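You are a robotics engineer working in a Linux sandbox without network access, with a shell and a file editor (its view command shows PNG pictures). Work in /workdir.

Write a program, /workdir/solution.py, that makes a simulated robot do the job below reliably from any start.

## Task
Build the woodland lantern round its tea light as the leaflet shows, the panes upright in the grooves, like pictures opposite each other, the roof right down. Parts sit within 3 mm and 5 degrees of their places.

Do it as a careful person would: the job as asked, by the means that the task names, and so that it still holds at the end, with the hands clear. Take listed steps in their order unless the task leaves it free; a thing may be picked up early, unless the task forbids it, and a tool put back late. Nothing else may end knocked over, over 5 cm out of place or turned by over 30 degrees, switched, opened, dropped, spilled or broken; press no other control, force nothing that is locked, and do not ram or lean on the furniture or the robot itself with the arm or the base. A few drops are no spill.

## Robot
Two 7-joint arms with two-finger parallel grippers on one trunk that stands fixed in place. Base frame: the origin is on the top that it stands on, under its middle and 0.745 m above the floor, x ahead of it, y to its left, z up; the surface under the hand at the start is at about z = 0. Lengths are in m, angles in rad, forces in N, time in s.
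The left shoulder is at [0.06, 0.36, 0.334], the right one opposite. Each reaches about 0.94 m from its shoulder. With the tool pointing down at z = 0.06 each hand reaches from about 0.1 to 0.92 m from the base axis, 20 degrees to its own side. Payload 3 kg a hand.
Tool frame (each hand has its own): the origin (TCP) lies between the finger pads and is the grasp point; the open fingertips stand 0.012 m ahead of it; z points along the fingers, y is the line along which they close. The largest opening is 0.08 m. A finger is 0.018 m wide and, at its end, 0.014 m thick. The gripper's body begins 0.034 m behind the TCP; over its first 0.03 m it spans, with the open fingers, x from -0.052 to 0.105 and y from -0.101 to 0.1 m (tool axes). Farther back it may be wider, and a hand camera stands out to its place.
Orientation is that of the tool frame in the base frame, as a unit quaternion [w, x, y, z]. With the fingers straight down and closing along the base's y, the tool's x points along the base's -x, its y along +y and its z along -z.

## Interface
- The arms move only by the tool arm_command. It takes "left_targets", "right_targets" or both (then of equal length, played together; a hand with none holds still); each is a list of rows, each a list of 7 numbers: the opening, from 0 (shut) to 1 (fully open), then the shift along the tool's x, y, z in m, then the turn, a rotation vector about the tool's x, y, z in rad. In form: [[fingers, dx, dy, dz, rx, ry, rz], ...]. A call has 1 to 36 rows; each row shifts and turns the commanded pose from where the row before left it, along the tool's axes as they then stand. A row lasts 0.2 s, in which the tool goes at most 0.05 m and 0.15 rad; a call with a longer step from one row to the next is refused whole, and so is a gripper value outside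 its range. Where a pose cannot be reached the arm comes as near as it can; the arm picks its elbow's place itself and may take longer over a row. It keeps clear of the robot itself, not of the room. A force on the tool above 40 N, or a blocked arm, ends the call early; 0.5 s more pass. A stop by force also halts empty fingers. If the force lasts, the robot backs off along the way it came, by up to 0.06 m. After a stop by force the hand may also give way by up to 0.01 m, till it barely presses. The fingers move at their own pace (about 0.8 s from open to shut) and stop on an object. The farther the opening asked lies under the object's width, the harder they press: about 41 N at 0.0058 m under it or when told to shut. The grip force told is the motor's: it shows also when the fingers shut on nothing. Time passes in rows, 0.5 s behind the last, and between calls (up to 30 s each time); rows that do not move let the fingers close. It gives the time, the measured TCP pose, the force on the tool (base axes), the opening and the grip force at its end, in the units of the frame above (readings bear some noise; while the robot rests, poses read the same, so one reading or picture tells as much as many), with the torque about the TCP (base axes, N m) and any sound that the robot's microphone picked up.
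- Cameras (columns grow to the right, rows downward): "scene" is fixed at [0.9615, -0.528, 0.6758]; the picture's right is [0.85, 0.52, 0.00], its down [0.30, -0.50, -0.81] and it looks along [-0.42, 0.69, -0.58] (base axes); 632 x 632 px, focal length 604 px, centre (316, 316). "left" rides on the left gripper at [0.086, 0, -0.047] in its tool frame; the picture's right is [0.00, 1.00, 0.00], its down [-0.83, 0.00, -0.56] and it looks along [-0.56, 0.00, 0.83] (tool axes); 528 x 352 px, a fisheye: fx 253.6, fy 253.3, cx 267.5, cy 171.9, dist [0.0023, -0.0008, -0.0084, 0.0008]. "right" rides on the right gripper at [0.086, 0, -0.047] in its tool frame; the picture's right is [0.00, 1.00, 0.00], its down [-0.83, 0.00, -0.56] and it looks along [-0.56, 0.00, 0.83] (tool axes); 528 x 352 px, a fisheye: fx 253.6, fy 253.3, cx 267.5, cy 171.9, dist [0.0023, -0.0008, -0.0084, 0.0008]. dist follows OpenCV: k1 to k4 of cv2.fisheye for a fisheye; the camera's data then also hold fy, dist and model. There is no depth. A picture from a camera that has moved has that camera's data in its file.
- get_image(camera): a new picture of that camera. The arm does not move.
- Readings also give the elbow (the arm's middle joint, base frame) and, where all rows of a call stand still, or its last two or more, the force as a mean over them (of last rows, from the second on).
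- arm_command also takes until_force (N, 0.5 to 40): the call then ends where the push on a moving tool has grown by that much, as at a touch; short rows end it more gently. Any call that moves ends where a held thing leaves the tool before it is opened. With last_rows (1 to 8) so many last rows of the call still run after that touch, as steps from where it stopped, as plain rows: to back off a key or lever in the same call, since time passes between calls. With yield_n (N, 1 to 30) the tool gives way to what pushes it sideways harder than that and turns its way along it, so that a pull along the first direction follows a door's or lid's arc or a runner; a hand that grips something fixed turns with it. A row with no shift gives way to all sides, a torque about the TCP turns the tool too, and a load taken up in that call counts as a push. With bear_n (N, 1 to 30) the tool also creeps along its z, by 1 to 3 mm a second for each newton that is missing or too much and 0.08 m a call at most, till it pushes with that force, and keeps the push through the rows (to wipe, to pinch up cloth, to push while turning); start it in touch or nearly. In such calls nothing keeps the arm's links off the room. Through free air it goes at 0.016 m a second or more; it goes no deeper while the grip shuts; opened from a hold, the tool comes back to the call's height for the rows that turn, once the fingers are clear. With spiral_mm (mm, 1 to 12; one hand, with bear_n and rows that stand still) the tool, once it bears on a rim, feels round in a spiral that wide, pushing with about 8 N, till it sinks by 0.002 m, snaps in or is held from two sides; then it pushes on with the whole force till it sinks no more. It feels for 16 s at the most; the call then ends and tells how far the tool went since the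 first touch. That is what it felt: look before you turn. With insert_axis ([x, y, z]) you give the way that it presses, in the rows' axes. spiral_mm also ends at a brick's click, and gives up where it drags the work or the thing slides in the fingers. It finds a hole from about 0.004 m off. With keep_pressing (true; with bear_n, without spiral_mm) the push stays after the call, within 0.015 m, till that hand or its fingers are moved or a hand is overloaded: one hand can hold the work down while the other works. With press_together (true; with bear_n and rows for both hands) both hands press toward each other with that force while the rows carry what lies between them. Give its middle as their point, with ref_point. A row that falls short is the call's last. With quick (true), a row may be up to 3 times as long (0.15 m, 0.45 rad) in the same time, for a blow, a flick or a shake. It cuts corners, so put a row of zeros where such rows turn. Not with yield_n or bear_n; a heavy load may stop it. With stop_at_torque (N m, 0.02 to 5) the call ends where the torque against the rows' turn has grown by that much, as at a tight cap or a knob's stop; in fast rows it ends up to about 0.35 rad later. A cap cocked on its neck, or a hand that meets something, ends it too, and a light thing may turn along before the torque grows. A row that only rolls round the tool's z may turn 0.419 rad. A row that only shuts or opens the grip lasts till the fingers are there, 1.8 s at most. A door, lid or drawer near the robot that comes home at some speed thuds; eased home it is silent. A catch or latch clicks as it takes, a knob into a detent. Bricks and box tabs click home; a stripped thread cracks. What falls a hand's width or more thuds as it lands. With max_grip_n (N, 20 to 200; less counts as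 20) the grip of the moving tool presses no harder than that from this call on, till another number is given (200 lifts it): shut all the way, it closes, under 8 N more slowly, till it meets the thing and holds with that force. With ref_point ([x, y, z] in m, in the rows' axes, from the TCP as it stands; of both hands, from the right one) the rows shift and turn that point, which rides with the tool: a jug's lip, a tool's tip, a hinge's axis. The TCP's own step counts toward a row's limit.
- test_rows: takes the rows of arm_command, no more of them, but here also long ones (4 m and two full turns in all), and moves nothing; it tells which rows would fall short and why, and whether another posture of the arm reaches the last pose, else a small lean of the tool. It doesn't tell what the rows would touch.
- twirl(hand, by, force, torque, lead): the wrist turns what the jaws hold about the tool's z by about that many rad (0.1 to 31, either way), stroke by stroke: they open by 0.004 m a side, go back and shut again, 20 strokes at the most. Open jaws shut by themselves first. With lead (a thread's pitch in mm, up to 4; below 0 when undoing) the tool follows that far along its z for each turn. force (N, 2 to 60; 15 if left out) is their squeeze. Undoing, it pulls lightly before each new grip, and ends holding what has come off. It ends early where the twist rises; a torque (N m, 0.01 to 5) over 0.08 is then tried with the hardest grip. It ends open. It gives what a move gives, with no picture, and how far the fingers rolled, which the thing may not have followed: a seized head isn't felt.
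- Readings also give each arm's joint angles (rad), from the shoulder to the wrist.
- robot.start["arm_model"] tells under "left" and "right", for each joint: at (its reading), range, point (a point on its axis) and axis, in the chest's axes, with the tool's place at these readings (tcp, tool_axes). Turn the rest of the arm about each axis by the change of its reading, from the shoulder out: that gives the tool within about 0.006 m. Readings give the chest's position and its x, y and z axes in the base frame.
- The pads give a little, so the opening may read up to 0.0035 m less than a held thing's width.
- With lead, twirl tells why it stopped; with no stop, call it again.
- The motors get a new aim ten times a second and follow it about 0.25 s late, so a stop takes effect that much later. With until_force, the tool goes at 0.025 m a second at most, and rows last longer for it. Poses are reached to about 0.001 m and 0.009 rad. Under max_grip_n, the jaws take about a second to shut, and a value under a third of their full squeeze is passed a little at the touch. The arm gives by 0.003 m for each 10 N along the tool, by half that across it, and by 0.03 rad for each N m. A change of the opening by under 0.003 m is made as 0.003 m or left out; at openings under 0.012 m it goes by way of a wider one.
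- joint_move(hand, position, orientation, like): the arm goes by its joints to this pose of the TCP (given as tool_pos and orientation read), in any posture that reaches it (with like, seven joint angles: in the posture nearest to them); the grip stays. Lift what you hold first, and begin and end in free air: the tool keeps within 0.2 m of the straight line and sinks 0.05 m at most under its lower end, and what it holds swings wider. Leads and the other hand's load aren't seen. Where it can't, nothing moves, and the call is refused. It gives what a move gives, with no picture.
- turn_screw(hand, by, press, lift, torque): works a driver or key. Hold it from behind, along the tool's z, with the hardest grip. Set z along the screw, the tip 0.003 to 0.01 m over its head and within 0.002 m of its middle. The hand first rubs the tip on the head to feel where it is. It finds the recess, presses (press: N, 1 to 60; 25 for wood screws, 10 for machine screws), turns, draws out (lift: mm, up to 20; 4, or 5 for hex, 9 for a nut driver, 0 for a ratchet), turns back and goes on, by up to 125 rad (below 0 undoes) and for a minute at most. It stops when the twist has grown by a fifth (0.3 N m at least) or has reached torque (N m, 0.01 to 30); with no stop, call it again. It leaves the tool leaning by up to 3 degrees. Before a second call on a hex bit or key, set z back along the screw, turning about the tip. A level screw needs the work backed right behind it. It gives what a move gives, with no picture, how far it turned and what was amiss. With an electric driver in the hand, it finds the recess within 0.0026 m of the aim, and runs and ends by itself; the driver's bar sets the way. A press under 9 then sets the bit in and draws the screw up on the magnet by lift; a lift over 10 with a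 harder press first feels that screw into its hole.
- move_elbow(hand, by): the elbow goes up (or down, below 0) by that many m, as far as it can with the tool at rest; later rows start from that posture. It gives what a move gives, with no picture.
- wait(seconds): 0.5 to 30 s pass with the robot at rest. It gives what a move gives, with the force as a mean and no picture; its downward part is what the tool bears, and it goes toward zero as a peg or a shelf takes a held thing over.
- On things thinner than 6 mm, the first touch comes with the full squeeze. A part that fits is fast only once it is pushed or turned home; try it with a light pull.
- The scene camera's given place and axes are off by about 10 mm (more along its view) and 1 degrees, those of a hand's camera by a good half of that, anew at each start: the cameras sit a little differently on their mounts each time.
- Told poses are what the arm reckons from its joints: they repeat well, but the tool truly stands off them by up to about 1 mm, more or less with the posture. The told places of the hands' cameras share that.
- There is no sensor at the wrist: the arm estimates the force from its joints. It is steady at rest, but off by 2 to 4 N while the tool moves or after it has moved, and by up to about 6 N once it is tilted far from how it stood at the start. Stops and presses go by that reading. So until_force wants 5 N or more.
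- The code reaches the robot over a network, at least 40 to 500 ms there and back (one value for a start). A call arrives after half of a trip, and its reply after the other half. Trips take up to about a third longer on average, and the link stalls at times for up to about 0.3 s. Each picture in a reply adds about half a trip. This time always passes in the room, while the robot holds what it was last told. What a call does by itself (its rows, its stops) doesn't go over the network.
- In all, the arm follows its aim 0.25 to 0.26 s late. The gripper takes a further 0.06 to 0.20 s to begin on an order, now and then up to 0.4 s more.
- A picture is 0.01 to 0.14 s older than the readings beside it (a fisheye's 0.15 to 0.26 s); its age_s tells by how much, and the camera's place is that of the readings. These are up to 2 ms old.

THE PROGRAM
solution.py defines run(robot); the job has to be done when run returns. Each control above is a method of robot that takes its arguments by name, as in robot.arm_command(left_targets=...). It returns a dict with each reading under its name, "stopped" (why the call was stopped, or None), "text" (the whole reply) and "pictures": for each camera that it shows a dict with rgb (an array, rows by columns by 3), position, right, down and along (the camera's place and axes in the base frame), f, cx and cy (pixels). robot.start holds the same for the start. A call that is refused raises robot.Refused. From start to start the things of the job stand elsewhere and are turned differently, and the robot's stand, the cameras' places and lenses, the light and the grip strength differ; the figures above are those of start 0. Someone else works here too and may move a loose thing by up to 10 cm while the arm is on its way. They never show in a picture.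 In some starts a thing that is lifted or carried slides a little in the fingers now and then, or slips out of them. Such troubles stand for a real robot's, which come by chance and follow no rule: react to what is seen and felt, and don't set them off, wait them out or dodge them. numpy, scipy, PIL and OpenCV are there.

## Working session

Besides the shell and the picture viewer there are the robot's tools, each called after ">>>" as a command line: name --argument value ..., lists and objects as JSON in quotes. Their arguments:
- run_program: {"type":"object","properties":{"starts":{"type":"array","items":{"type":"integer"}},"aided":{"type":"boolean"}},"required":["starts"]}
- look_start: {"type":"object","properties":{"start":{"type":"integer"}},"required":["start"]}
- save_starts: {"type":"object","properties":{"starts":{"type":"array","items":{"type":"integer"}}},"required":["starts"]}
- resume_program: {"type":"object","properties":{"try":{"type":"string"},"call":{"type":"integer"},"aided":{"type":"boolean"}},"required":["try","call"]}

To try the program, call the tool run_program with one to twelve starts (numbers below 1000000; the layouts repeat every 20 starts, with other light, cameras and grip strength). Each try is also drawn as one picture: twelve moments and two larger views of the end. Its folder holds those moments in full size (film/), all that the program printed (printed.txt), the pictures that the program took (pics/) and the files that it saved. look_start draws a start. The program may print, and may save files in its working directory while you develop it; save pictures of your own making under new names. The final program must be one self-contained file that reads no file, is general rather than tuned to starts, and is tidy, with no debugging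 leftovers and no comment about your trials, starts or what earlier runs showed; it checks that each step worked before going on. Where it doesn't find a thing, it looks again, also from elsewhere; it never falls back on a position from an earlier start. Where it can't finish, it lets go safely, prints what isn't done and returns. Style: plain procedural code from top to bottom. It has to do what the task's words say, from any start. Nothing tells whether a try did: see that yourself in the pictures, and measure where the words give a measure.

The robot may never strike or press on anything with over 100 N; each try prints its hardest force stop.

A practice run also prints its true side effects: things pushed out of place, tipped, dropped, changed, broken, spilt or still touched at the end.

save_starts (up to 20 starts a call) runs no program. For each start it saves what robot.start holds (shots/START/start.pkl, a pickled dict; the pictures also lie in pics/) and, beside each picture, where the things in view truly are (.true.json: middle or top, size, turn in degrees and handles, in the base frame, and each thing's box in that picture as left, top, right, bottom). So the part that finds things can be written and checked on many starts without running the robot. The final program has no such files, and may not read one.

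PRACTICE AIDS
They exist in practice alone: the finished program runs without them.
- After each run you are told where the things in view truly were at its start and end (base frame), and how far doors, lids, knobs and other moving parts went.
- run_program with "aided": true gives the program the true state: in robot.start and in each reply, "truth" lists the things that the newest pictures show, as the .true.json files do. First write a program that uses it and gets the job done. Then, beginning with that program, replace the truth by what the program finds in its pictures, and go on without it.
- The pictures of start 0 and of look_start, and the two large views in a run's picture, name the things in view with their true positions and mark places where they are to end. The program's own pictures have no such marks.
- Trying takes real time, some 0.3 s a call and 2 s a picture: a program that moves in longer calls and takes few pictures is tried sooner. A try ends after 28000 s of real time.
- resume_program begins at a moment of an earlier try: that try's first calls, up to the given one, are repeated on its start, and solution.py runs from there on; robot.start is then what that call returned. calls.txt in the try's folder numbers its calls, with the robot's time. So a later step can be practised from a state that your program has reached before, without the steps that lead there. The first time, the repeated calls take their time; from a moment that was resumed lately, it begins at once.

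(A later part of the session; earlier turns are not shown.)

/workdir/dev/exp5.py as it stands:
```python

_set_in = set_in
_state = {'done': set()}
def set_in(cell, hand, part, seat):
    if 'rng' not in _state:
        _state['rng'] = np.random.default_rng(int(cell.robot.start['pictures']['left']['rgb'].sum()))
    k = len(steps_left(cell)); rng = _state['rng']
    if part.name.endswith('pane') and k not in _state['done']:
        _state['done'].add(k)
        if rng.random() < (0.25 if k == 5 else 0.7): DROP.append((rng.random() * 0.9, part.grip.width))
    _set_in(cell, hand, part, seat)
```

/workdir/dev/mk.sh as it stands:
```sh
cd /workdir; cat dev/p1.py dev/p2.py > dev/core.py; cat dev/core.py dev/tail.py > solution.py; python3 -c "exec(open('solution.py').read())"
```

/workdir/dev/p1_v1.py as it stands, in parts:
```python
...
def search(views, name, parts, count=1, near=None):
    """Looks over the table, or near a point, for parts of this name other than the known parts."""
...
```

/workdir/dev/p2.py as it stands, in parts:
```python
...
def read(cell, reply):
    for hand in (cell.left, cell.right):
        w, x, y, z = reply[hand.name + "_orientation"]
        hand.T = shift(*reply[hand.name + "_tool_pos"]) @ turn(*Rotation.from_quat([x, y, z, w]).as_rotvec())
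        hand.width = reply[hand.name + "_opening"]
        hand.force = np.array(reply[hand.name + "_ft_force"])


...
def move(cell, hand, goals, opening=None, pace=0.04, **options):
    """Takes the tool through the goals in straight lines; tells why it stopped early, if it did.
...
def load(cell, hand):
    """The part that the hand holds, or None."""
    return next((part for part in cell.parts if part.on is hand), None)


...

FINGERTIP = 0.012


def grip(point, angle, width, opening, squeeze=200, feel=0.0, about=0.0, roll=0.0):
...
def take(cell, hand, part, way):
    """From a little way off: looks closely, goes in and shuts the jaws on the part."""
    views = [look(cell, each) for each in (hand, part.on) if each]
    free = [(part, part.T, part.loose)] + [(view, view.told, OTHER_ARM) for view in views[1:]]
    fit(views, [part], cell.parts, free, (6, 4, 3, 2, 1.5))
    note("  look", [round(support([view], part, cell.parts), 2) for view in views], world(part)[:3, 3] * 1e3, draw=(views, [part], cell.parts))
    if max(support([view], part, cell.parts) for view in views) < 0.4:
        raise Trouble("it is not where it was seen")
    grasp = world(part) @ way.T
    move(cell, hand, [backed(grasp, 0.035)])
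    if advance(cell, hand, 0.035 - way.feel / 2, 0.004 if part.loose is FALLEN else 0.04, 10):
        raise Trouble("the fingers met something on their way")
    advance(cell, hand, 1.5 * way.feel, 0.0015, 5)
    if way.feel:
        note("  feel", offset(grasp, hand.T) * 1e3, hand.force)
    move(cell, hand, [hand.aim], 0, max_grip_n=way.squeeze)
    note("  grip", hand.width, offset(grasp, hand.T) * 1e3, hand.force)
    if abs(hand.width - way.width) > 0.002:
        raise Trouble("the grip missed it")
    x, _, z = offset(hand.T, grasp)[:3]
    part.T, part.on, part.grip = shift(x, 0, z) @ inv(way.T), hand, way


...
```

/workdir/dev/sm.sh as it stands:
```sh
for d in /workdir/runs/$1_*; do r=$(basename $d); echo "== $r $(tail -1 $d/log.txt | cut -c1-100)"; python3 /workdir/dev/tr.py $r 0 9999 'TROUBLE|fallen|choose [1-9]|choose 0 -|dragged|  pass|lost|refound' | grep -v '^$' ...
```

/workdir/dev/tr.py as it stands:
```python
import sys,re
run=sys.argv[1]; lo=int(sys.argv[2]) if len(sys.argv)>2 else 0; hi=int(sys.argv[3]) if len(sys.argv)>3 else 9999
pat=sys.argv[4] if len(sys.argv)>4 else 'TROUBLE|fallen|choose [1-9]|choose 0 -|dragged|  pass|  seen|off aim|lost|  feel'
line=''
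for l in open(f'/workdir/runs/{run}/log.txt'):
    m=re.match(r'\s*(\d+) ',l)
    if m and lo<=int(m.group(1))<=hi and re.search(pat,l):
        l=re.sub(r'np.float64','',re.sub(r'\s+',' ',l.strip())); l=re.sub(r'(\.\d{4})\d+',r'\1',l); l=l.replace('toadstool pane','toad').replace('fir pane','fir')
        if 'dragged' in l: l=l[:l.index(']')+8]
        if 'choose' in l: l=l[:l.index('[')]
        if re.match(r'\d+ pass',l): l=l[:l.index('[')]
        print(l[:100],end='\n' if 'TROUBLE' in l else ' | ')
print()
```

>>> run_program --starts '[146,150,141,142,145,148,149,151]' --aided true

```text
start 146: the program ran to its end; ended at 1131 s after 690 calls; force stops 0; side effects: none; picture: runs/042_start146/film.png
truly, at the start (base frame, m): electric tea light middle [0.68, 0.186, 0.028], turned 48.0 degrees; grooved post middle [0.46, 0.246, 0.059], turned 90.0 degrees; grooved post middle [0.46, 0.292, 0.059], turned 90.0 degrees; grooved post middle [0.46, 0.338, 0.059], turned 90.0 degrees; grooved post middle [0.46, 0.384, 0.059], turned 90.0 degrees; fir pane middle [0.465, -0.065, 0.05], turned 90.0 degrees; toadstool pane middle [0.465, -0.17, 0.05], turned 90.0 degrees; toadstool pane middle [0.56, -0.065, 0.05], turned 90.0 degrees; fir pane middle [0.56, -0.17, 0.05], turned 90.0 degrees; lantern roof middle [0.573, 0.351, 0.036], turned -30.0 degrees; lantern foot middle [0.54, 0.1, 0.019], turned 90.0 degrees; lantern kit board middle [0.575, 0.1, 0.012], turned 90.0 degrees; lantern leaflet middle [0.279, 0.064, 0.133], turned 92.0 degrees
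truly, at the end (base frame, m): grooved post middle [0.501, 0.06, 0.065], turned -179.0 degrees; grooved post middle [0.5, 0.14, 0.065], turned -180.0 degrees; grooved post middle [0.581, 0.061, 0.065], turned -180.0 degrees; grooved post middle [0.581, 0.141, 0.065], turned 91.0 degrees; fir pane middle [0.501, 0.1, 0.07], turned 91.0 degrees; toadstool pane middle [0.54, 0.14, 0.07], turned 0.0 degrees; toadstool pane middle [0.542, 0.06, 0.07], turned 1.0 degrees; fir pane middle [0.581, 0.101, 0.07], turned -90.0 degrees; lantern roof middle [0.541, 0.1, 0.135], turned 0.0 degrees; lantern leaflet middle [0.279, 0.064, 0.133], turned 92.0 degrees; lantern foot middle [0.541, 0.1, 0.019], turned 91.0 degrees; lantern kit board middle [0.576, 0.1, 0.012], turned 90.0 degrees
686   gauge [0.58 1. 0.64 0.54] seat [-0.1 -0. -0.2 -4.3 -0.3 -3.2]
The lantern is built.
 calls 688 cpu 217

start 150: the program ran to its end; ended at 2062 s after 953 calls; force stops 2, the hardest at 40 N; side effects: none; picture: runs/042_start150/film.png
truly, at the start (base frame, m): electric tea light middle [0.667, 0.011, 0.028], turned -173.0 degrees; grooved post middle [0.41, 0.046, 0.059], turned 90.0 degrees; grooved post middle [0.41, 0.092, 0.059], turned 90.0 degrees; grooved post middle [0.41, 0.138, 0.059], turned 90.0 degrees; grooved post middle [0.41, 0.184, 0.059], turned 90.0 degrees; fir pane middle [0.415, -0.265, 0.05], turned 90.0 degrees; toadstool pane middle [0.415, -0.37, 0.05], turned 90.0 degrees; toadstool pane middle [0.51, -0.265, 0.05], turned 90.0 degrees; fir pane middle [0.51, -0.37, 0.05], turned 90.0 degrees; lantern roof middle [0.572, 0.139, 0.036], turned 1.0 degrees; lantern foot middle [0.49, -0.1, 0.019], turned 90.0 degrees; lantern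 kit board middle [0.525, -0.1, 0.012], turned 90.0 degrees
truly, at the end (base frame, m): grooved post middle [0.452, -0.141, 0.065], turned -179.0 degrees; grooved post middle [0.452, -0.061, 0.065], turned 180.0 degrees; grooved post middle [0.532, -0.141, 0.065], turned -180.0 degrees; grooved post middle [0.532, -0.061, 0.065], turned 90.0 degrees; toadstool pane middle [0.491, -0.141, 0.07], turned 0.0 degrees; fir pane middle [0.532, -0.102, 0.07], turned 90.0 degrees; lantern roof middle [0.492, -0.101, 0.135], turned 0.0 degrees; lantern foot middle [0.492, -0.101, 0.019], turned 90.0 degrees; lantern leaflet middle [0.25, -0.132, 0.133], turned 90.0 degrees; lantern kit board middle [0.527, -0.101, 0.012], turned 90.0 degrees
950   gauge [0.76 0.98 0.73 0.55] seat [-0.1 0. -0. -2.3 1.5 -2.3]
The lantern is built.
 calls 952 cpu 306

start 141: the program ran to its end; ended at 1126 s after 627 calls; force stops 0; side effects: none; picture: runs/042_start141/film.png
truly, at the start (base frame, m): electric tea light middle [0.61, 0.152, 0.028], turned -55.0 degrees; grooved post middle [0.41, 0.196, 0.059], turned 90.0 degrees; grooved post middle [0.41, 0.242, 0.059], turned 90.0 degrees; grooved post middle [0.41, 0.288, 0.059], turned 90.0 degrees; grooved post middle [0.41, 0.334, 0.059], turned 90.0 degrees; fir pane middle [0.415, -0.115, 0.05], turned 90.0 degrees; toadstool pane middle [0.415, -0.22, 0.05], turned 90.0 degrees; toadstool pane middle [0.51, -0.115, 0.05], turned 90.0 degrees; fir pane middle [0.51, -0.22, 0.05], turned 90.0 degrees; lantern roof middle [0.569, 0.382, 0.036], turned 71.0 degrees; lantern foot middle [0.49, 0.05, 0.019], turned 90.0 degrees; lantern kit board middle [0.525, 0.05, 0.012], turned 90.0 degrees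; lantern leaflet middle [0.238, 0.039, 0.133], turned 85.0 degrees
truly, at the end (base frame, m): grooved post middle [0.45, 0.01, 0.065], turned 180.0 degrees; grooved post middle [0.45, 0.09, 0.065], turned -180.0 degrees; grooved post middle [0.53, 0.01, 0.065], turned -180.0 degrees; grooved post middle [0.53, 0.091, 0.065], turned 90.0 degrees; toadstool pane middle [0.49, 0.01, 0.07], turned -180.0 degrees; fir pane middle [0.53, 0.051, 0.07], turned 90.0 degrees; lantern roof middle [0.489, 0.05, 0.135], turned 90.0 degrees; lantern foot middle [0.49, 0.05, 0.019], turned 90.0 degrees; lantern kit board middle [0.525, 0.05, 0.012], turned 90.0 degrees; lantern leaflet middle [0.238, 0.039, 0.133], turned 85.0 degrees
622   gauge [1. 1. 0.79 0.51] seat [-0.3 0. -0.2 -3.4 3.5 -2.3]
The lantern is built.
 calls 624 cpu 145

start 142: the program ran to its end; ended at 1864 s after 911 calls; force stops 0; side effects: none; picture: runs/042_start142/film.png
truly, at the start (base frame, m): electric tea light middle [0.696, 0.191, 0.028], turned -111.0 degrees; grooved post middle [0.46, 0.196, 0.059], turned 90.0 degrees; grooved post middle [0.46, 0.242, 0.059], turned 90.0 degrees; grooved post middle [0.46, 0.288, 0.059], turned 90.0 degrees; grooved post middle [0.46, 0.334, 0.059], turned 90.0 degrees; fir pane middle [0.465, -0.115, 0.05], turned 90.0 degrees; toadstool pane middle [0.465, -0.22, 0.05], turned 90.0 degrees; toadstool pane middle [0.56, -0.115, 0.05], turned 90.0 degrees; fir pane middle [0.56, -0.22, 0.05], turned 90.0 degrees; lantern roof middle [0.631, 0.346, 0.036], turned 98.0 degrees; lantern foot middle [0.54, 0.05, 0.019], turned 90.0 degrees; lantern leaflet middle [0.294, 0.081, 0.133], turned 88.0 degrees; lantern kit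 board middle [0.575, 0.05, 0.012], turned 90.0 degrees
truly, at the end (base frame, m): grooved post middle [0.453, 0.04, 0.065], turned 166.0 degrees; grooved post middle [0.473, 0.117, 0.065], turned 166.0 degrees; grooved post middle [0.531, 0.02, 0.065], turned 166.0 degrees; grooved post middle [0.551, 0.098, 0.065], turned 75.0 degrees; toadstool pane middle [0.512, 0.108, 0.07], turned 166.0 degrees; toadstool pane middle [0.492, 0.029, 0.07], turned -15.0 degrees; fir pane middle [0.541, 0.059, 0.07], turned 75.0 degrees; lantern roof middle [0.502, 0.068, 0.135], turned 75.0 degrees; lantern leaflet middle [0.294, 0.081, 0.133], turned 88.0 degrees; lantern foot middle [0.502, 0.069, 0.019], turned 76.0 degrees; lantern kit board middle [0.575, 0.05, 0.012], turned 90.0 degrees
907   gauge [0.95 0.97 0.76 0.44] seat [-0.1 -0. -0.2 3. 1.4 -3.1]
The lantern is built.
 calls 909 cpu 313

start 145: the program ran to its end; ended at 622 s after 346 calls; force stops 0; side effects: none; picture: runs/042_start145/film.png
truly, at the start (base frame, m): electric tea light middle [0.695, 0.136, 0.028], turned -99.0 degrees; grooved post middle [0.46, 0.096, 0.059], turned 90.0 degrees; grooved post middle [0.46, 0.142, 0.059], turned 90.0 degrees; grooved post middle [0.46, 0.188, 0.059], turned 90.0 degrees; grooved post middle [0.46, 0.234, 0.059], turned 90.0 degrees; fir pane middle [0.465, -0.215, 0.05], turned 90.0 degrees; toadstool pane middle [0.465, -0.32, 0.05], turned 90.0 degrees; toadstool pane middle [0.56, -0.215, 0.05], turned 90.0 degrees; fir pane middle [0.56, -0.32, 0.05], turned 90.0 degrees; lantern roof middle [0.576, 0.208, 0.036], turned -91.0 degrees; lantern leaflet middle [0.297, -0.173, 0.133], turned 91.0 degrees; lantern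 foot middle [0.54, -0.05, 0.019], turned 90.0 degrees; lantern kit board middle [0.575, -0.05, 0.012], turned 90.0 degrees
truly, at the end (base frame, m): grooved post middle [0.499, -0.091, 0.065], turned -179.0 degrees; grooved post middle [0.498, -0.011, 0.065], turned -179.0 degrees; grooved post middle [0.579, -0.09, 0.065], turned -180.0 degrees; grooved post middle [0.578, -0.01, 0.065], turned 91.0 degrees; fir pane middle [0.499, -0.051, 0.07], turned 91.0 degrees; toadstool pane middle [0.539, -0.09, 0.07], turned 1.0 degrees; fir pane middle [0.579, -0.051, 0.07], turned 91.0 degrees; lantern roof middle [0.539, -0.051, 0.135], turned -89.0 degrees; lantern leaflet middle [0.297, -0.173, 0.133], turned 91.0 degrees; lantern foot middle [0.539, -0.05, 0.019], turned 90.0 degrees; lantern kit board middle [0.575, -0.05, 0.012], turned 90.0 degrees
344   gauge [0.95 0.95 0.81 0.42] seat [0.1 -0.2 -0.3 -1.8 4. 3.9]
The lantern is built.
 calls 346 cpu 80

start 148: the program ran to its end; ended at 1292 s after 658 calls; force stops 0; side effects: none; picture: runs/042_start148/film.png
truly, at the start (base frame, m): electric tea light middle [0.714, 0.175, 0.028], turned -58.0 degrees; grooved post middle [0.46, 0.146, 0.059], turned 90.0 degrees; grooved post middle [0.46, 0.192, 0.059], turned 90.0 degrees; grooved post middle [0.46, 0.238, 0.059], turned 90.0 degrees; grooved post middle [0.46, 0.284, 0.059], turned 90.0 degrees; fir pane middle [0.465, -0.165, 0.05], turned 90.0 degrees; toadstool pane middle [0.465, -0.27, 0.05], turned 90.0 degrees; toadstool pane middle [0.56, -0.165, 0.05], turned 90.0 degrees; fir pane middle [0.56, -0.27, 0.05], turned 90.0 degrees; lantern roof middle [0.602, 0.308, 0.036], turned -142.0 degrees; lantern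 foot middle [0.54, 0.0, 0.019], turned 90.0 degrees; lantern kit board middle [0.575, 0.0, 0.012], turned 90.0 degrees; lantern leaflet middle [0.284, -0.025, 0.133], turned 86.0 degrees
truly, at the end (base frame, m): grooved post middle [0.5, -0.041, 0.065], turned -180.0 degrees; grooved post middle [0.5, 0.039, 0.065], turned -180.0 degrees; grooved post middle [0.581, -0.04, 0.065], turned -180.0 degrees; grooved post middle [0.58, 0.04, 0.065], turned 90.0 degrees; fir pane middle [0.5, -0.001, 0.07], turned 90.0 degrees; toadstool pane middle [0.541, -0.04, 0.07], turned -179.0 degrees; fir pane middle [0.58, 0.0, 0.07], turned 90.0 degrees; lantern roof middle [0.541, -0.001, 0.135], turned -90.0 degrees; lantern leaflet middle [0.284, -0.025, 0.133], turned 86.0 degrees; lantern foot middle [0.54, 0.0, 0.019], turned 90.0 degrees; lantern kit board middle [0.575, 0.0, 0.012], turned 90.0 degrees
653   gauge [1. 1. 0.86 0.52] seat [0.2 -0.1 -0.1 -1.9 2.3 -2.1]
The lantern is built.
 calls 655 cpu 165

start 149: the program ran to its end; ended at 791 s after 517 calls; force stops 0; side effects: none; picture: runs/042_start149/film.png
truly, at the start (base frame, m): electric tea light middle [0.717, 0.107, 0.028], turned 168.0 degrees; grooved post middle [0.46, 0.146, 0.059], turned 90.0 degrees; grooved post middle [0.46, 0.192, 0.059], turned 90.0 degrees; grooved post middle [0.46, 0.238, 0.059], turned 90.0 degrees; grooved post middle [0.46, 0.284, 0.059], turned 90.0 degrees; fir pane middle [0.465, -0.165, 0.05], turned 90.0 degrees; toadstool pane middle [0.465, -0.27, 0.05], turned 90.0 degrees; toadstool pane middle [0.56, -0.165, 0.05], turned 90.0 degrees; fir pane middle [0.56, -0.27, 0.05], turned 90.0 degrees; lantern roof middle [0.606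, 0.261, 0.036], turned -59.0 degrees; lantern foot middle [0.54, 0.0, 0.019], turned 90.0 degrees; lantern kit board middle [0.575, 0.0, 0.012], turned 90.0 degrees; lantern leaflet middle [0.292, -0.1, 0.133], turned 90.0 degrees
truly, at the end (base frame, m): grooved post middle [0.5, -0.041, 0.065], turned -179.0 degrees; grooved post middle [0.499, 0.039, 0.065], turned -179.0 degrees; grooved post middle [0.58, -0.04, 0.065], turned -179.0 degrees; grooved post middle [0.579, 0.04, 0.065], turned 91.0 degrees; fir pane middle [0.5, -0.001, 0.07], turned 91.0 degrees; toadstool pane middle [0.539, 0.04, 0.07], turned 0.0 degrees; toadstool pane middle [0.54, -0.041, 0.07], turned 1.0 degrees; fir pane middle [0.58, 0.0, 0.07], turned 91.0 degrees; lantern roof middle [0.54, 0.0, 0.135], turned 1.0 degrees; lantern leaflet middle [0.292, -0.1, 0.133], turned 90.0 degrees; lantern foot middle [0.54, 0.0, 0.019], turned 91.0 degrees; lantern kit board middle [0.575, 0.0, 0.012], turned 90.0 degrees
513   gauge [1. 1. 0.77 0.53] seat [-0. 0.1 -0.2 -5.8 -0.2 -2.3]
The lantern is built.
 calls 515 cpu 126

start 151: the program ran to its end; ended at 693 s after 433 calls; force stops 0; side effects: none; picture: runs/042_start151/film.png
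truly, at the start (base frame, m): electric tea light middle [0.62, 0.121, 0.028], turned 134.0 degrees; grooved post middle [0.46, 0.146, 0.059], turned 90.0 degrees; grooved post middle [0.46, 0.192, 0.059], turned 90.0 degrees; grooved post middle [0.46, 0.238, 0.059], turned 90.0 degrees; grooved post middle [0.46, 0.284, 0.059], turned 90.0 degrees; fir pane middle [0.465, -0.165, 0.05], turned 90.0 degrees; toadstool pane middle [0.465, -0.27, 0.05], turned 90.0 degrees; toadstool pane middle [0.56, -0.165, 0.05], turned 90.0 degrees; fir pane middle [0.56, -0.27, 0.05], turned 90.0 degrees; lantern roof middle [0.596, 0.268, 0.036], turned 131.0 degrees; lantern foot middle [0.54, 0.0, 0.019], turned 90.0 degrees; lantern kit board middle [0.575, 0.0, 0.012], turned 90.0 degrees; lantern leaflet middle [0.28, -0.007, 0.133], turned 86.0 degrees
truly, at the end (base frame, m): grooved post middle [0.501, -0.04, 0.065], turned -180.0 degrees; grooved post middle [0.501, 0.04, 0.065], turned 180.0 degrees; grooved post middle [0.581, -0.04, 0.065], turned -179.0 degrees; grooved post middle [0.581, 0.04, 0.065], turned 91.0 degrees; fir pane middle [0.501, 0.0, 0.07], turned 90.0 degrees; toadstool pane middle [0.541, 0.04, 0.07], turned 0.0 degrees; toadstool pane middle [0.542, -0.04, 0.07], turned 0.0 degrees; fir pane middle [0.581, 0.0, 0.07], turned 91.0 degrees; lantern roof middle [0.541, 0.0, 0.135], turned -179.0 degrees; lantern foot middle [0.541, 0.0, 0.019], turned 90.0 degrees; lantern leaflet middle [0.28, -0.007, 0.133], turned 86.0 degrees; lantern kit board middle [0.575, 0.0, 0.012], turned 90.0 degrees
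430   gauge [1. 1. 0.76 0.51] seat [0. 0. -0.2 -2.9 -0.6 -1.2]
The lantern is built.
 calls 432 cpu 88
```

```bash
cd /workdir; cp dev/final_v2.py solution.py; sh dev/sm.sh 042 2200
```

```text
== 042_start141 The lantern is built.
177 !inj 207 fir 0.86 [432 -99 44] tilt 90|207 choose 11 8 right |221 pass 0.0043 |275 !inj 305 fir 0.93 [565 -114 9] tilt 90|305 choose 71 5 right |322 !SETDOWN 354 fir 0.91 [618 -248 9] tilt 91|354 choose 30 6 right |372 pass 0.0105 |426 !inj 456 toad 0.92 [551 -103 16] tilt 97|456 choose 60 9 right |475 pass 0.0034 |529 !inj 559 toad 0.84 [417 -207 60] tilt 1| 

== 042_start142 The lantern is built.
41 !it slipped from the fingers 239 !inj 269 fir 0.69 [555 -219 50. ] tilt 5|313 !inj 343 toad 0.96 [510 -63 9] tilt 90|343 choose 30 3 right |362 pass 0.0106 |416 !inj 446 fir 0.18 [502 51 61] tilt 103|446 toad 0.42 [537 57 114] tilt 60|446 !it was not found 476 fir 0.09 [503 42 63] tilt 76|476 toad 0.74 [536 56 115] tilt 72|476 choose 93 -0 left |493 !the grip missed it 523 toad 0.82 [542 56 107] tilt 71|523 choose 60 -0 right |541 !the grip missed it 571 refound [-43 0 -1 -3 -1 16]|571 tea light 0.34 [712. 14. 21] tilt 89|571 fir 0.38 [541. 55 70] tilt 0|571 toad 0.78 [499 63 58] tilt 48|571 choose 6 2 left |585 !SETDOWN 617 toad 0.72 [667 51 10. ] tilt 90|617 choose 60 5 left |636 pass 0.0058 |639 !SLIP 669 toad 0.86 [624. 52. 10.] tilt 89|669 choose 91 6 right |686 !SETDOWN 717 toad 0.85 [631 -10 9] tilt 90|717 choose 80 5 right |734 !SETDOWN 764 toad 0.83 [631 -10 9] tilt 90|764 choose 80 5 left |782 !SETDOWN 814 toad 0.94 [667 145 9] tilt 90|814 choose 40 5 left |832 pass 0.0071 | 

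== 042_start145 The lantern is built.
255 !inj 285 toad 0.83 [541 -36 123] tilt 50| 

== 042_start146 The lantern is built.
208 !inj 238 fir 0.68 [566 -75 49] tilt 166|238 toad 0.88 [556 -65 49] tilt 7|238 choose 4 0 right |251 !the grip missed it 281 fir 0.82 [565 -73 49] tilt 167|281 toad 0.77 [557 -66 50] tilt 7|281 choose 1 1 right |294 !the grip missed it 324 fir 0.68 [566 -73 49] tilt 167|324 toad 0.63 [557 -65 49] tilt 9|324 choose 66 4 right |343 pass 0.0148 |413 !inj 443 toad 0.73 [621 37 22] tilt 90|452 dragged [38 -92 -5] 0 4 No|453 dragged [38 -92 -5] 1 4 No|454 dragged [38 -92 -5] 2 4 No|455 dragged [38 -92 -5] 3 4 No|455 !noroom 485 toad 0.83 [659 -44 9] tilt 90|485 choose 50 5 right |504 pass 0.0064 |561 !inj 591 fir 0.02 [395 62 41] tilt 90|591 toad 0.75 [536 111 114] tilt 89|591 choose 36 1 right |609 pass 0.0307 | 

== 042_start148 The lantern is built.
170 !inj 200 fir 0.84 [471 -120 58] tilt 14|241 !inj 271 fir 0.93 [606 -270 15] tilt 98|271 choose 68 8 right |290 pass 0.0049 |344 !inj 374 toad 0.98 [603 -167 16. ] tilt 97|374 choose 48 8 right |393 pass 0.0142 |450 !inj 480 toad 0.88 [536 -84 22. ] tilt 87|489 dragged [-0. -60. -5] 0 2 No|490 dragged [-0. -60. -5] 1 2 No|490 !noroom 520 toad 0.95 [535 -98 10] tilt 90|529 dragged [150. 0. 0] 0 6 No|530 dragged [150. 0. 0] 1 6 No|531 dragged [150. 0. 0] 2 6 No|532 dragged [150. 0. 0] 3 6 No|533 dragged [150. 0. 0] 4 6 No|534 dragged [150. 0. 0] 5 6 No|534 !noroom 564 toad 0.89 [665 -98 10. ] tilt 90|564 choose 60 5 right |582 pass 0.0055 | 

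== 042_start149 The lantern is built.
216 !inj 246 fir 0.66 [563 -270. 50] tilt 6|290 !inj 320 toad 0 [563 -170 50] tilt 6|361 !inj 391 toad 0.94 [464 -131 18] tilt 102|391 choose 30 3 right |393 !it is not where it was seen 423 toad 0.96 [490 -113 16. ] tilt 99|423 choose 58 10 right |442 pass 0.0100 | 

== 042_start150 The lantern is built.
129 !SLIP 159 post 0.68 [415 125 73] tilt 1|276 !inj 306 toad 0.96 [453 -211 10. ] tilt 90|315 dragged [11 -27 0] 0 1 No|315 !noroom 345 toad 0.96 [460 -219 10] tilt 92|345 choose 27 2 right |362 !it slipped from the fingers 392 toad 0.97 [461 -217 10] tilt 90|401 dragged [11 -27 0] 0 1 No|401 !noroom 431 toad 0.96 [462 -218 10] tilt 90|440 dragged [-11 -27 0] 0 1 No|440 !noroom 470 toad 0.97 [462 -219 10] tilt 90|470 choose 27 -0 right |488 pass 0.0093 |491 !SLIP 521 toad 0.97 [537 -224 16] tilt 90|521 choose 30 1 right |536 !the grip missed it 566 toad 0.92 [537 -223 16] tilt 90|566 choose 38 -0 right |580 !the grip missed it 610 toad 0.92 [536 -223 16] tilt 90|610 choose 77 -0 right |625 !the grip missed it 655 toad 0.97 [536 -223 16] tilt 90|655 choose 60 -1 right |671 !the grip missed it 701 toad 0.96 [536 -223 17. ] tilt 90|701 choose 50 -0 right |716 !the grip missed it 746 toad 0.91 [536 -222 16] tilt 90|755 dragged [106 -106 -6] 0 6 No|756 dragged [106 -106 -6] 1 6 No|757 dragged [106 -106 -6] 2 6 st|757 !noroom 787 toad 0.98 [576 -262 10] tilt 91|787 choose 30 6 right |806 pass 0.0100 |860 !inj 890 toad 0.76 [420 -372 51. ] tilt 6| 

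== 042_start151 The lantern is built.
241 !inj 271 toad 0.91 [541 -81 25. ] tilt 78|271 choose 30 6 right |288 pass 0.0099 |345 !inj 
```

```bash
cd /workdir; awk '$1>=476 && $1<=590' runs/042_start142/log.txt | grep -v kept | cut -c1-230; echo; python3 - <<'E'
import pickle,numpy as np
np.set_printoptions(precision=3,suppress=True,linewidth=200)
for run,lo,hi in (('042_start142',523,548),('042_start150',0,9999)):
    L=pickle.load(open(f'/workdir/runs/{run}/log.pkl','rb'))
    for i,(k,kw,r) in enumerate(L):
        if not lo<=i<=hi: continue
        if run.endswith('142'):
            f=[t for t in r.get('truth',[]) if 'foot' in t['name']]
            print(i,k,[a for a in kw if 'targ' in a] or kw.get('camera'),np.array(r.get('right_tool_pos',[])),np.array(r.get('right_ft_force',[])),r.get('right_opening'),(r.get('stopped') or '')[:60],f and np.array(f[0]['centre']))
        elif r.get('stopped') and ('40' in r['stopped'] or 'force' in r['stopped']): print(run,i,r['stopped'][:200],np.array(r['right_tool_pos']),np.array(r['right_ft_force']))
E
```

```text
476   fallen fir pane 0.09 [503.5 42.6 63.3] tilt 76
476   fallen toadstool pane 0.74 [536.1 56.6 115.6] tilt 72
476 stock foot 0.98 [539.  51.] roof 0.91 [631. 346.] toad 0.74 [520.  21.]
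476 toadstool pane left
476   choose 93 -0.8 left [0.2 0.4 -1.9] 0.65
478   look [np.float64(0.73)] [519.4 21.4 103.1]
491   pushed 5.431004314825172
492   feel [0.1 0.1 -3.6 -11. -6.8 -4. ] [-0.3 -0.4 9.6]
493   grip 0.0 [0. 0.6 0.7 -4. 1.4 -2.1] [0.9 -1.8 -2.7]
493 TROUBLE the grip missed it
500   rest left [0.1 -0.2 0.3 -2. -3.6 -0.2] [0. -0.2 0.1 2.4 0. 1.2 0.1] None
502   rest right [-0.1 -0.71 -0.02 0. 0.33 0. ] [0.1 -0.2 0.1 2.3 0.1 1.2 0.2] None
512   rest left [-0.63 0.29 0.08 0. 0.33 0. ] [-0. -0.2 0.1 2.4 0. 1.2 0.1] None
522   rest right [-0.4 -0.8 0. 4.2 -3.6 -1.6] [0.2 -0.2 0.1 2.3 0.1 1.2 0.2] None
523   fallen toadstool pane 0.82 [542.7 56.7 107.1] tilt 71
523 stock foot 0.98 [542.  56.] roof 0.91 [630. 346.] toad 0.82 [527.  21.]
523 toadstool pane left
523   choose 60 -0.4 right [0.5 0.3 1.2] 0.63
525   look [np.float64(0.98)] [527.5 20.3 94.8]
540   feel [0.5 -0.7 4.1 3.5 -1.1 -3.2] [1.4 0. 0.3]
541   grip 0.0044 [-0.3 -0.1 2.6 4.6 -2.7 -3.8] [1. 0.3 2.4]
541 TROUBLE the grip missed it
548   rest left [-0.3 -0.2 0.1 0. 2.3 0. ] [-0. -0.2 0.1 2.4 0. 1.2 0.1] None
550   rest right [-0.5 -0.7 -0. 2. 0.3 0.2] [0.2 -0.2 0.1 2.3 0.1 1.2 0.2] None
560   rest left [0. 0.3 0. 3.6 -1.7 4.4] [0. -0.2 0.1 2.4 0. 1.2 0. ] None
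570   rest right [-0.3 -0.1 0.3 2. -3.6 0.2] [0.1 -0.2 0.1 2.3 0.1 1.2 0.2] None
571   refound [-43.1 0.2 -1.5 -3.5 -1.1 16.3]
571   fallen tea light 0.34 [712. 14. 21.4] tilt 89
571   fallen fir pane 0.38 [541. 55.2 70.9] tilt 0
571   fallen toadstool pane 0.78 [499.5 63.9 58.4] tilt 48
571 stock foot 0.98 [499.  66.] roof 0.91 [630. 346.] toad 0.78 [487.  36.]
571 toadstool pane left
571   choose 6 2.0 left [-0.77 0.33 -0.38] 0.52
573   look [np.float64(0.95)] [487.3 35.7 31.2]
584   grip 0.0021 [0.1 -0.2 0.1 2.6 3.7 2.1] [2.4 2. 0.3]
585 TROUBLE it has to be set down in the open and gripped anew
590   lower 23.0 False [3.2 2.6 -1. ] [658.9 86.8 67.3]

523 arm_command ['right_targets'] [0.56  0.031 0.16 ] [0.2 0.8 0.6] 0.08  [0.542 0.056 0.019]
524 get_image right [] [] None  [0.542 0.056 0.019]
525 arm_command ['right_targets'] [0.556 0.037 0.147] [-0.9 -0.7  0.7] 0.08  [0.542 0.056 0.019]
526 arm_command ['right_targets'] [0.555 0.039 0.144] [-0.7 -1.1  0.8] 0.08  [0.542 0.056 0.019]
527 arm_command ['right_targets'] [0.555 0.04  0.141] [-0.2 -1.1  0.8] 0.08  [0.542 0.056 0.019]
528 arm_command ['right_targets'] [0.554 0.042 0.138] [-0.5 -1.1 -0.1] 0.08  [0.542 0.056 0.019]
529 arm_command ['right_targets'] [0.552 0.043 0.135] [ 0.1 -0.9  0.7] 0.08  [0.542 0.056 0.019]
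530 arm_command ['right_targets'] [0.552 0.044 0.132] [ 0.8 -0.2  0.3] 0.08  [0.542 0.056 0.019]
531 arm_command ['right_targets'] [0.551 0.046 0.128] [ 0.8 -0.2  0.4] 0.08  [0.542 0.056 0.019]
532 arm_command ['right_targets'] [0.549 0.047 0.125] [ 1.1 -0.6  0.5] 0.08  [0.54  0.056 0.019]
533 arm_command ['right_targets'] [0.548 0.049 0.122] [ 1.5 -0.2  0.8] 0.08  [0.539 0.056 0.019]
534 arm_command ['right_targets'] [0.547 0.051 0.119] [ 1.4 -0.3  0.4] 0.08  [0.538 0.056 0.019]
535 arm_command ['right_targets'] [0.547 0.051 0.119] [ 1.5 -0.3  0.9] 0.08  [0.538 0.056 0.019]
536 arm_command ['right_targets'] [0.546 0.052 0.117] [1.8 0.2 0.6] 0.08  [0.537 0.057 0.019]
537 arm_command ['right_targets'] [0.546 0.052 0.116] [ 2.3 -0.6  1.6] 0.08  [0.537 0.057 0.019]
538 arm_command ['right_targets'] [0.546 0.053 0.115] [ 1.8 -0.3  1.1] 0.08  [0.537 0.057 0.019]
539 arm_command ['right_targets'] [0.546 0.054 0.113] [1.4 0.  0.3] 0.08 stopped in row 1 (right hand): the force on the tool changed [0.536 0.057 0.019]
540 arm_command ['right_targets'] [0.546 0.054 0.115] [1.  0.3 2.4] 0.0044  [0.491 0.069 0.024]
541 arm_command ['left_targets'] [0.546 0.054 0.115] [1.2 0.4 2.2] 0.0044  [0.491 0.069 0.024]
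542 arm_command ['left_targets'] [0.546 0.054 0.115] [1.3 0.5 2.2] 0.0044  [0.491 0.069 0.024]
543 arm_command ['left_targets'] [0.546 0.054 0.115] [1.3 0.2 2.8] 0.0044  [0.491 0.069 0.024]
544 arm_command ['right_targets'] [0.545 0.054 0.113] [-0.4 -1.5  0. ] 0.0184  [0.5   0.066 0.019]
545 arm_command ['right_targets'] [0.554 0.041 0.139] [-0.2 -0.2 -0.6] 0.0184  [0.5   0.066 0.019]
546 arm_command ['right_targets'] [ 0.48  -0.235  0.309] [ 0.5  2.5 -1.1] 0.08  [0.5   0.066 0.019]
547 joint_move None [ 0.48  -0.235  0.31 ] [ 0.4  2.2 -1.4] 0.08  [0.5   0.066 0.019]
548 arm_command ['left_targets'] [ 0.48  -0.235  0.31 ] [ 0.5  2.1 -1.4] 0.08  [0.5   0.066 0.019]
042_start150 55 stopped in row 8 (left hand): the force on the tool changed by as much as was asked; the commanded pose now lies on the row's line, as far along as the tool got [ 0.62  -0.269  0.179] [-0.6 -0.5  0. ]
042_start150 80 stopped in row 8 (left hand): the force on the tool changed by as much as was asked; the commanded pose now lies on the row's line, as far along as the tool got [ 0.62  -0.269  0.179] [-0.7 -0.8  0.8]
042_start150 112 stopped in row 3 (left hand): the force on the tool changed by as much as was asked; the commanded pose now lies on the row's line, as far along as the tool got [ 0.62  -0.269  0.179] [ 0.6 -1.3  0.9]
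042_start150 117 stopped in row 8 (left hand): the force on the tool changed by as much as was asked; the commanded pose now lies on the row's line, as far along as the tool got [ 0.62  -0.269  0.179] [ 0.6 -1.4  0.9]
042_start150 188 stopped in row 8 (left hand): the force on the tool changed by as much as was asked; the commanded pose now lies on the row's line, as far along as the tool got [ 0.621 -0.27   0.18 ] [-0.8 -0.1 -0.1]
042_start150 208 stopped in row 3 (left hand): the force on the tool changed by as much as was asked; the commanded pose now lies on the row's line, as far along as the tool got [ 0.62 -0.27  0.18] [-0.1 -0.3 -1. ]
042_start150 213 stopped in row 8 (left hand): the force on the tool changed by as much as was asked; the commanded pose now lies on the row's line, as far along as the tool got [ 0.62 -0.27  0.18] [ 0.  -0.3 -1.1]
042_start150 239 stopped in row 8 (right hand): the force on the tool changed by as much as was asked; the commanded pose now lies on the row's line, as far along as the tool got [ 0.45  -0.101  0.123] [ 0.4 -0.4  1.4]
042_start150 259 stopped in row 21 (right hand): the force on the tool changed by as much as was asked; the commanded pose now lies on the row's line, as far along as the tool got [ 0.53  -0.101  0.095] [-1.6 -1.4  0.2]
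042_start150 264 stopped in row 8 (right hand): the force on the tool changed by as much as was asked; the commanded pose now lies on the row's line, as far along as the tool got [ 0.53  -0.101  0.123] [-0.7 -1.6  0.6]
042_start150 312 stopped in row 5 (right hand): the force on the tool changed by as much as was asked; the commanded pose now lies on the row's line, as far along as the tool got [ 0.453 -0.211  0.024] [ 0.8 -0.7  1.4]
042_start150 359 stopped in row 1 (right hand): the force on the tool changed by as much as was asked; the commanded pose now lies on the row's line, as far along as the tool got [ 0.484 -0.237  0.024] [-0.5  0.4  0.9]
042_start150 398 stopped in row 5 (right hand): the force on the tool changed by as much as was asked; the commanded pose now lies on the row's line, as far along as the tool got [ 0.452 -0.232  0.024] [-1.3 -0.2  1.2]
042_start150 437 stopped in row 5 (right hand): the force on the tool changed by as much as was asked; the commanded pose now lies on the row's line, as far along as the tool got [ 0.472 -0.246  0.024] [-1.1 -0.2  0.4]
042_start150 485 stopped in row 1 (right hand): the force on the tool changed by as much as was asked; the commanded pose now lies on the row's line, as far along as the tool got [ 0.487 -0.236  0.024] [-0.1  1.  -0.3]
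042_start150 534 stopped in row 1 (right hand): the force on the tool changed by as much as was asked; the commanded pose now lies on the row's line, as far along as the tool got [ 0.56  -0.242  0.03 ] [-0.7  0.6  2. ]
042_start150 578 stopped in row 1 (right hand): the force on the tool changed by as much as was asked; the commanded pose now lies on the row's line, as far along as the tool got [ 0.555 -0.235  0.033] [-1.2 -1.4  2.2]
042_start150 623 stopped in row 1 (right hand): the force on the tool changed by as much as was asked; the commanded pose now lies on the row's line, as far along as the tool got [ 0.526 -0.208  0.033] [-0.7 -0.3 -1.1]
042_start150 669 stopped in row 1 (right hand): the force on the tool changed by as much as was asked; the commanded pose now lies on the row's line, as far along as the tool got [ 0.537 -0.221  0.03 ] [-1.1 -0.7  2.7]
042_start150 714 stopped in row 1 (right hand): the force on the tool changed by as much as was asked; the commanded pose now lies on the row's line, as far along as the tool got [ 0.545 -0.227  0.03 ] [-1.  -0.2  0.5]
042_start150 715 stopped in row 1 (right hand): the force on the tool passed its limit at 40 N (the readings are from after the stop); the commanded pose is now the measured one [ 0.545 -0.227  0.03 ] [-0.8  0.4  0.2]
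042_start150 752 stopped in row 5 (right hand): the force on the tool changed by as much as was asked; the commanded pose now lies on the row's line, as far along as the tool got [ 0.554 -0.238  0.032] [ 0.8 -0.1  1. ]
042_start150 756 stopped in row 8 (right hand): the force on the tool passed its limit at 40 N (the readings are from after the stop); the commanded pose is now the measured one [ 0.602 -0.287  0.024] [-0.1 -2.5  1.6]
042_start150 842 stopped in row 21 (left hand): the force on the tool changed by as much as was asked; the commanded pose now lies on the row's line, as far along as the tool got [ 0.622 -0.271  0.18 ] [-1.2 -0.2 -0.9]
042_start150 847 stopped in row 8 (left hand): the force on the tool changed by as much as was asked; the commanded pose now lies on the row's line, as far along as the tool got [ 0.622 -0.271  0.18 ] [-1.2 -0.2 -0.9]
042_start150 919 stopped in row 8 (right hand): the force on the tool changed by as much as was asked; the commanded pose now lies on the row's line, as far along as the tool got [ 0.492 -0.061  0.123] [-1.3 -0.5  1. ]
042_start150 945 stopped in row 8 (left hand): the force on the tool changed by as much as was asked; the commanded pose now lies on the row's line, as far along as the tool got [ 0.622 -0.271  0.179] [2.1 0.4 0.8]
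```

View /workdir/runs/042_start142/film.png

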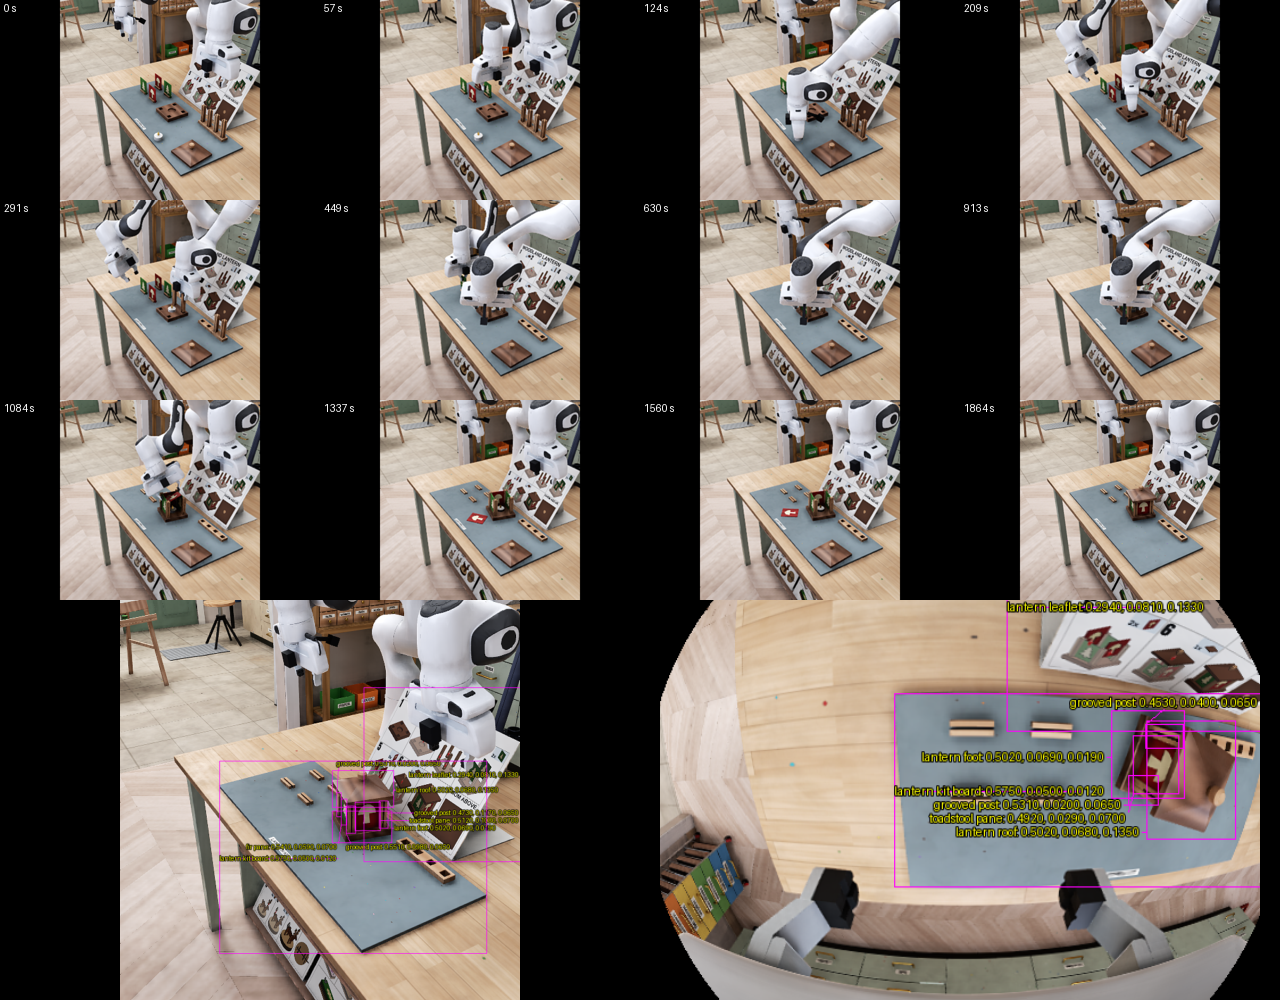

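```bash
cd /workdir; python3 - <<'E'
import glob,re,collections
res=collections.defaultdict(lambda:[0,0]); seen=set()
for f in sorted(glob.glob('runs/0[2-4]*/log.txt')):
    L=open(f).read().splitlines(); name=None
    for i,l in enumerate(L):
        m=re.match(r'\s*(\d+) (tea light|post|fir pane|toadstool pane|roof) (left|right)',l)
        if m: name=m.group(2).split()[-1]
        m=re.match(r'\s*(\d+)\s+choose (\d+) (\S+)',l)
        if m:
            idx,room=int(m.group(2)),float(m.group(3)); ok=None
            for l2 in L[i+1:i+14]:
                if 'TROUBLE' in l2:
                    ok=not re.search('grip missed|met something|slipped from',l2) ; ok=None if ok and not 'set down' in l2 else ok; break
                if re.search(r'  pass|gauge',l2): ok=True; break
            if ok is None: continue
            b='<0' if room<0 else '0-2' if room<2 else '2-4' if room<4 else '>4'
            res[(name,'first' if idx==0 else 'other',b)][0 if ok else 1]+=1
for k in sorted(res,key=str): print(k,res[k])
E
python3 - <<'E'
import pickle,numpy as np
L=pickle.load(open('/workdir/runs/042_start145/log.pkl','rb'))
for i,(k,kw,r) in enumerate(L):
    if 'max_grip_n' in kw:
        h=[a for a in kw if 'targ' in a][0][:-8]; print(i,kw['max_grip_n'],r[h+'_opening'],r[h+'_grasp_force'],L[i+1][2][h+'_opening'],L[i+1][2][h+'_grasp_force'])
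E
```

```text
('light', 'first', '0-2') [1, 0]
('light', 'first', '2-4') [1, 0]
('light', 'first', '>4') [65, 1]
('pane', 'first', '2-4') [1, 0]
('pane', 'first', '>4') [141, 3]
('pane', 'other', '0-2') [8, 9]
('pane', 'other', '2-4') [9, 7]
('pane', 'other', '<0') [9, 8]
('pane', 'other', '>4') [64, 18]
('post', 'first', '>4') [192, 1]
('post', 'other', '2-4') [4, 0]
('post', 'other', '>4') [8, 0]
('roof', 'first', '>4') [38, 1]
('roof', 'other', '>4') [2, 0]
39 20 0.0366 17.8 0.0366 18.1
67 200 0.0158 24.0 0.0158 24.3
92 200 0.0158 23.9 0.0158 24.1
117 200 0.0158 23.9 0.0158 24.5
142 200 0.0158 23.5 0.0158 23.9
171 200 0.003 23.9 0.003 24.0
196 200 0.003 24.3 0.003 24.0
227 200 0.003 23.6 0.003 24.0
252 200 0.003 23.7 0.003 24.3
297 200 0.003 23.9 0.003 24.4
323 200 0.0211 23.9 0.0211 23.9
```

```bash
cd /workdir; python3 - <<'E'
s=open('dev/p2.py').read()
a="    move(cell, hand, [hand.aim], 0, max_grip_n=way.squeeze)\n"
b="    move(cell, hand, [hand.aim], max(0, way.width - BITE), max_grip_n=way.squeeze)\n"
assert s.count(a)==1
s=s.replace(a,b)
a="FINGERTIP = 0.012\n"
b="FINGERTIP = 0.012\nBITE = 0.01         # how far under a part's width the jaws are told to shut: a grip that misses sweeps nothing along\n"
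assert s.count(a)==1
s=s.replace(a,b)
open('dev/p2.py','w').write(s)
E
sh dev/mk.sh && cat dev/exp5.py >> solution.py && python3 -c "exec(open('solution.py').read())"
```

```text
(no output)
```

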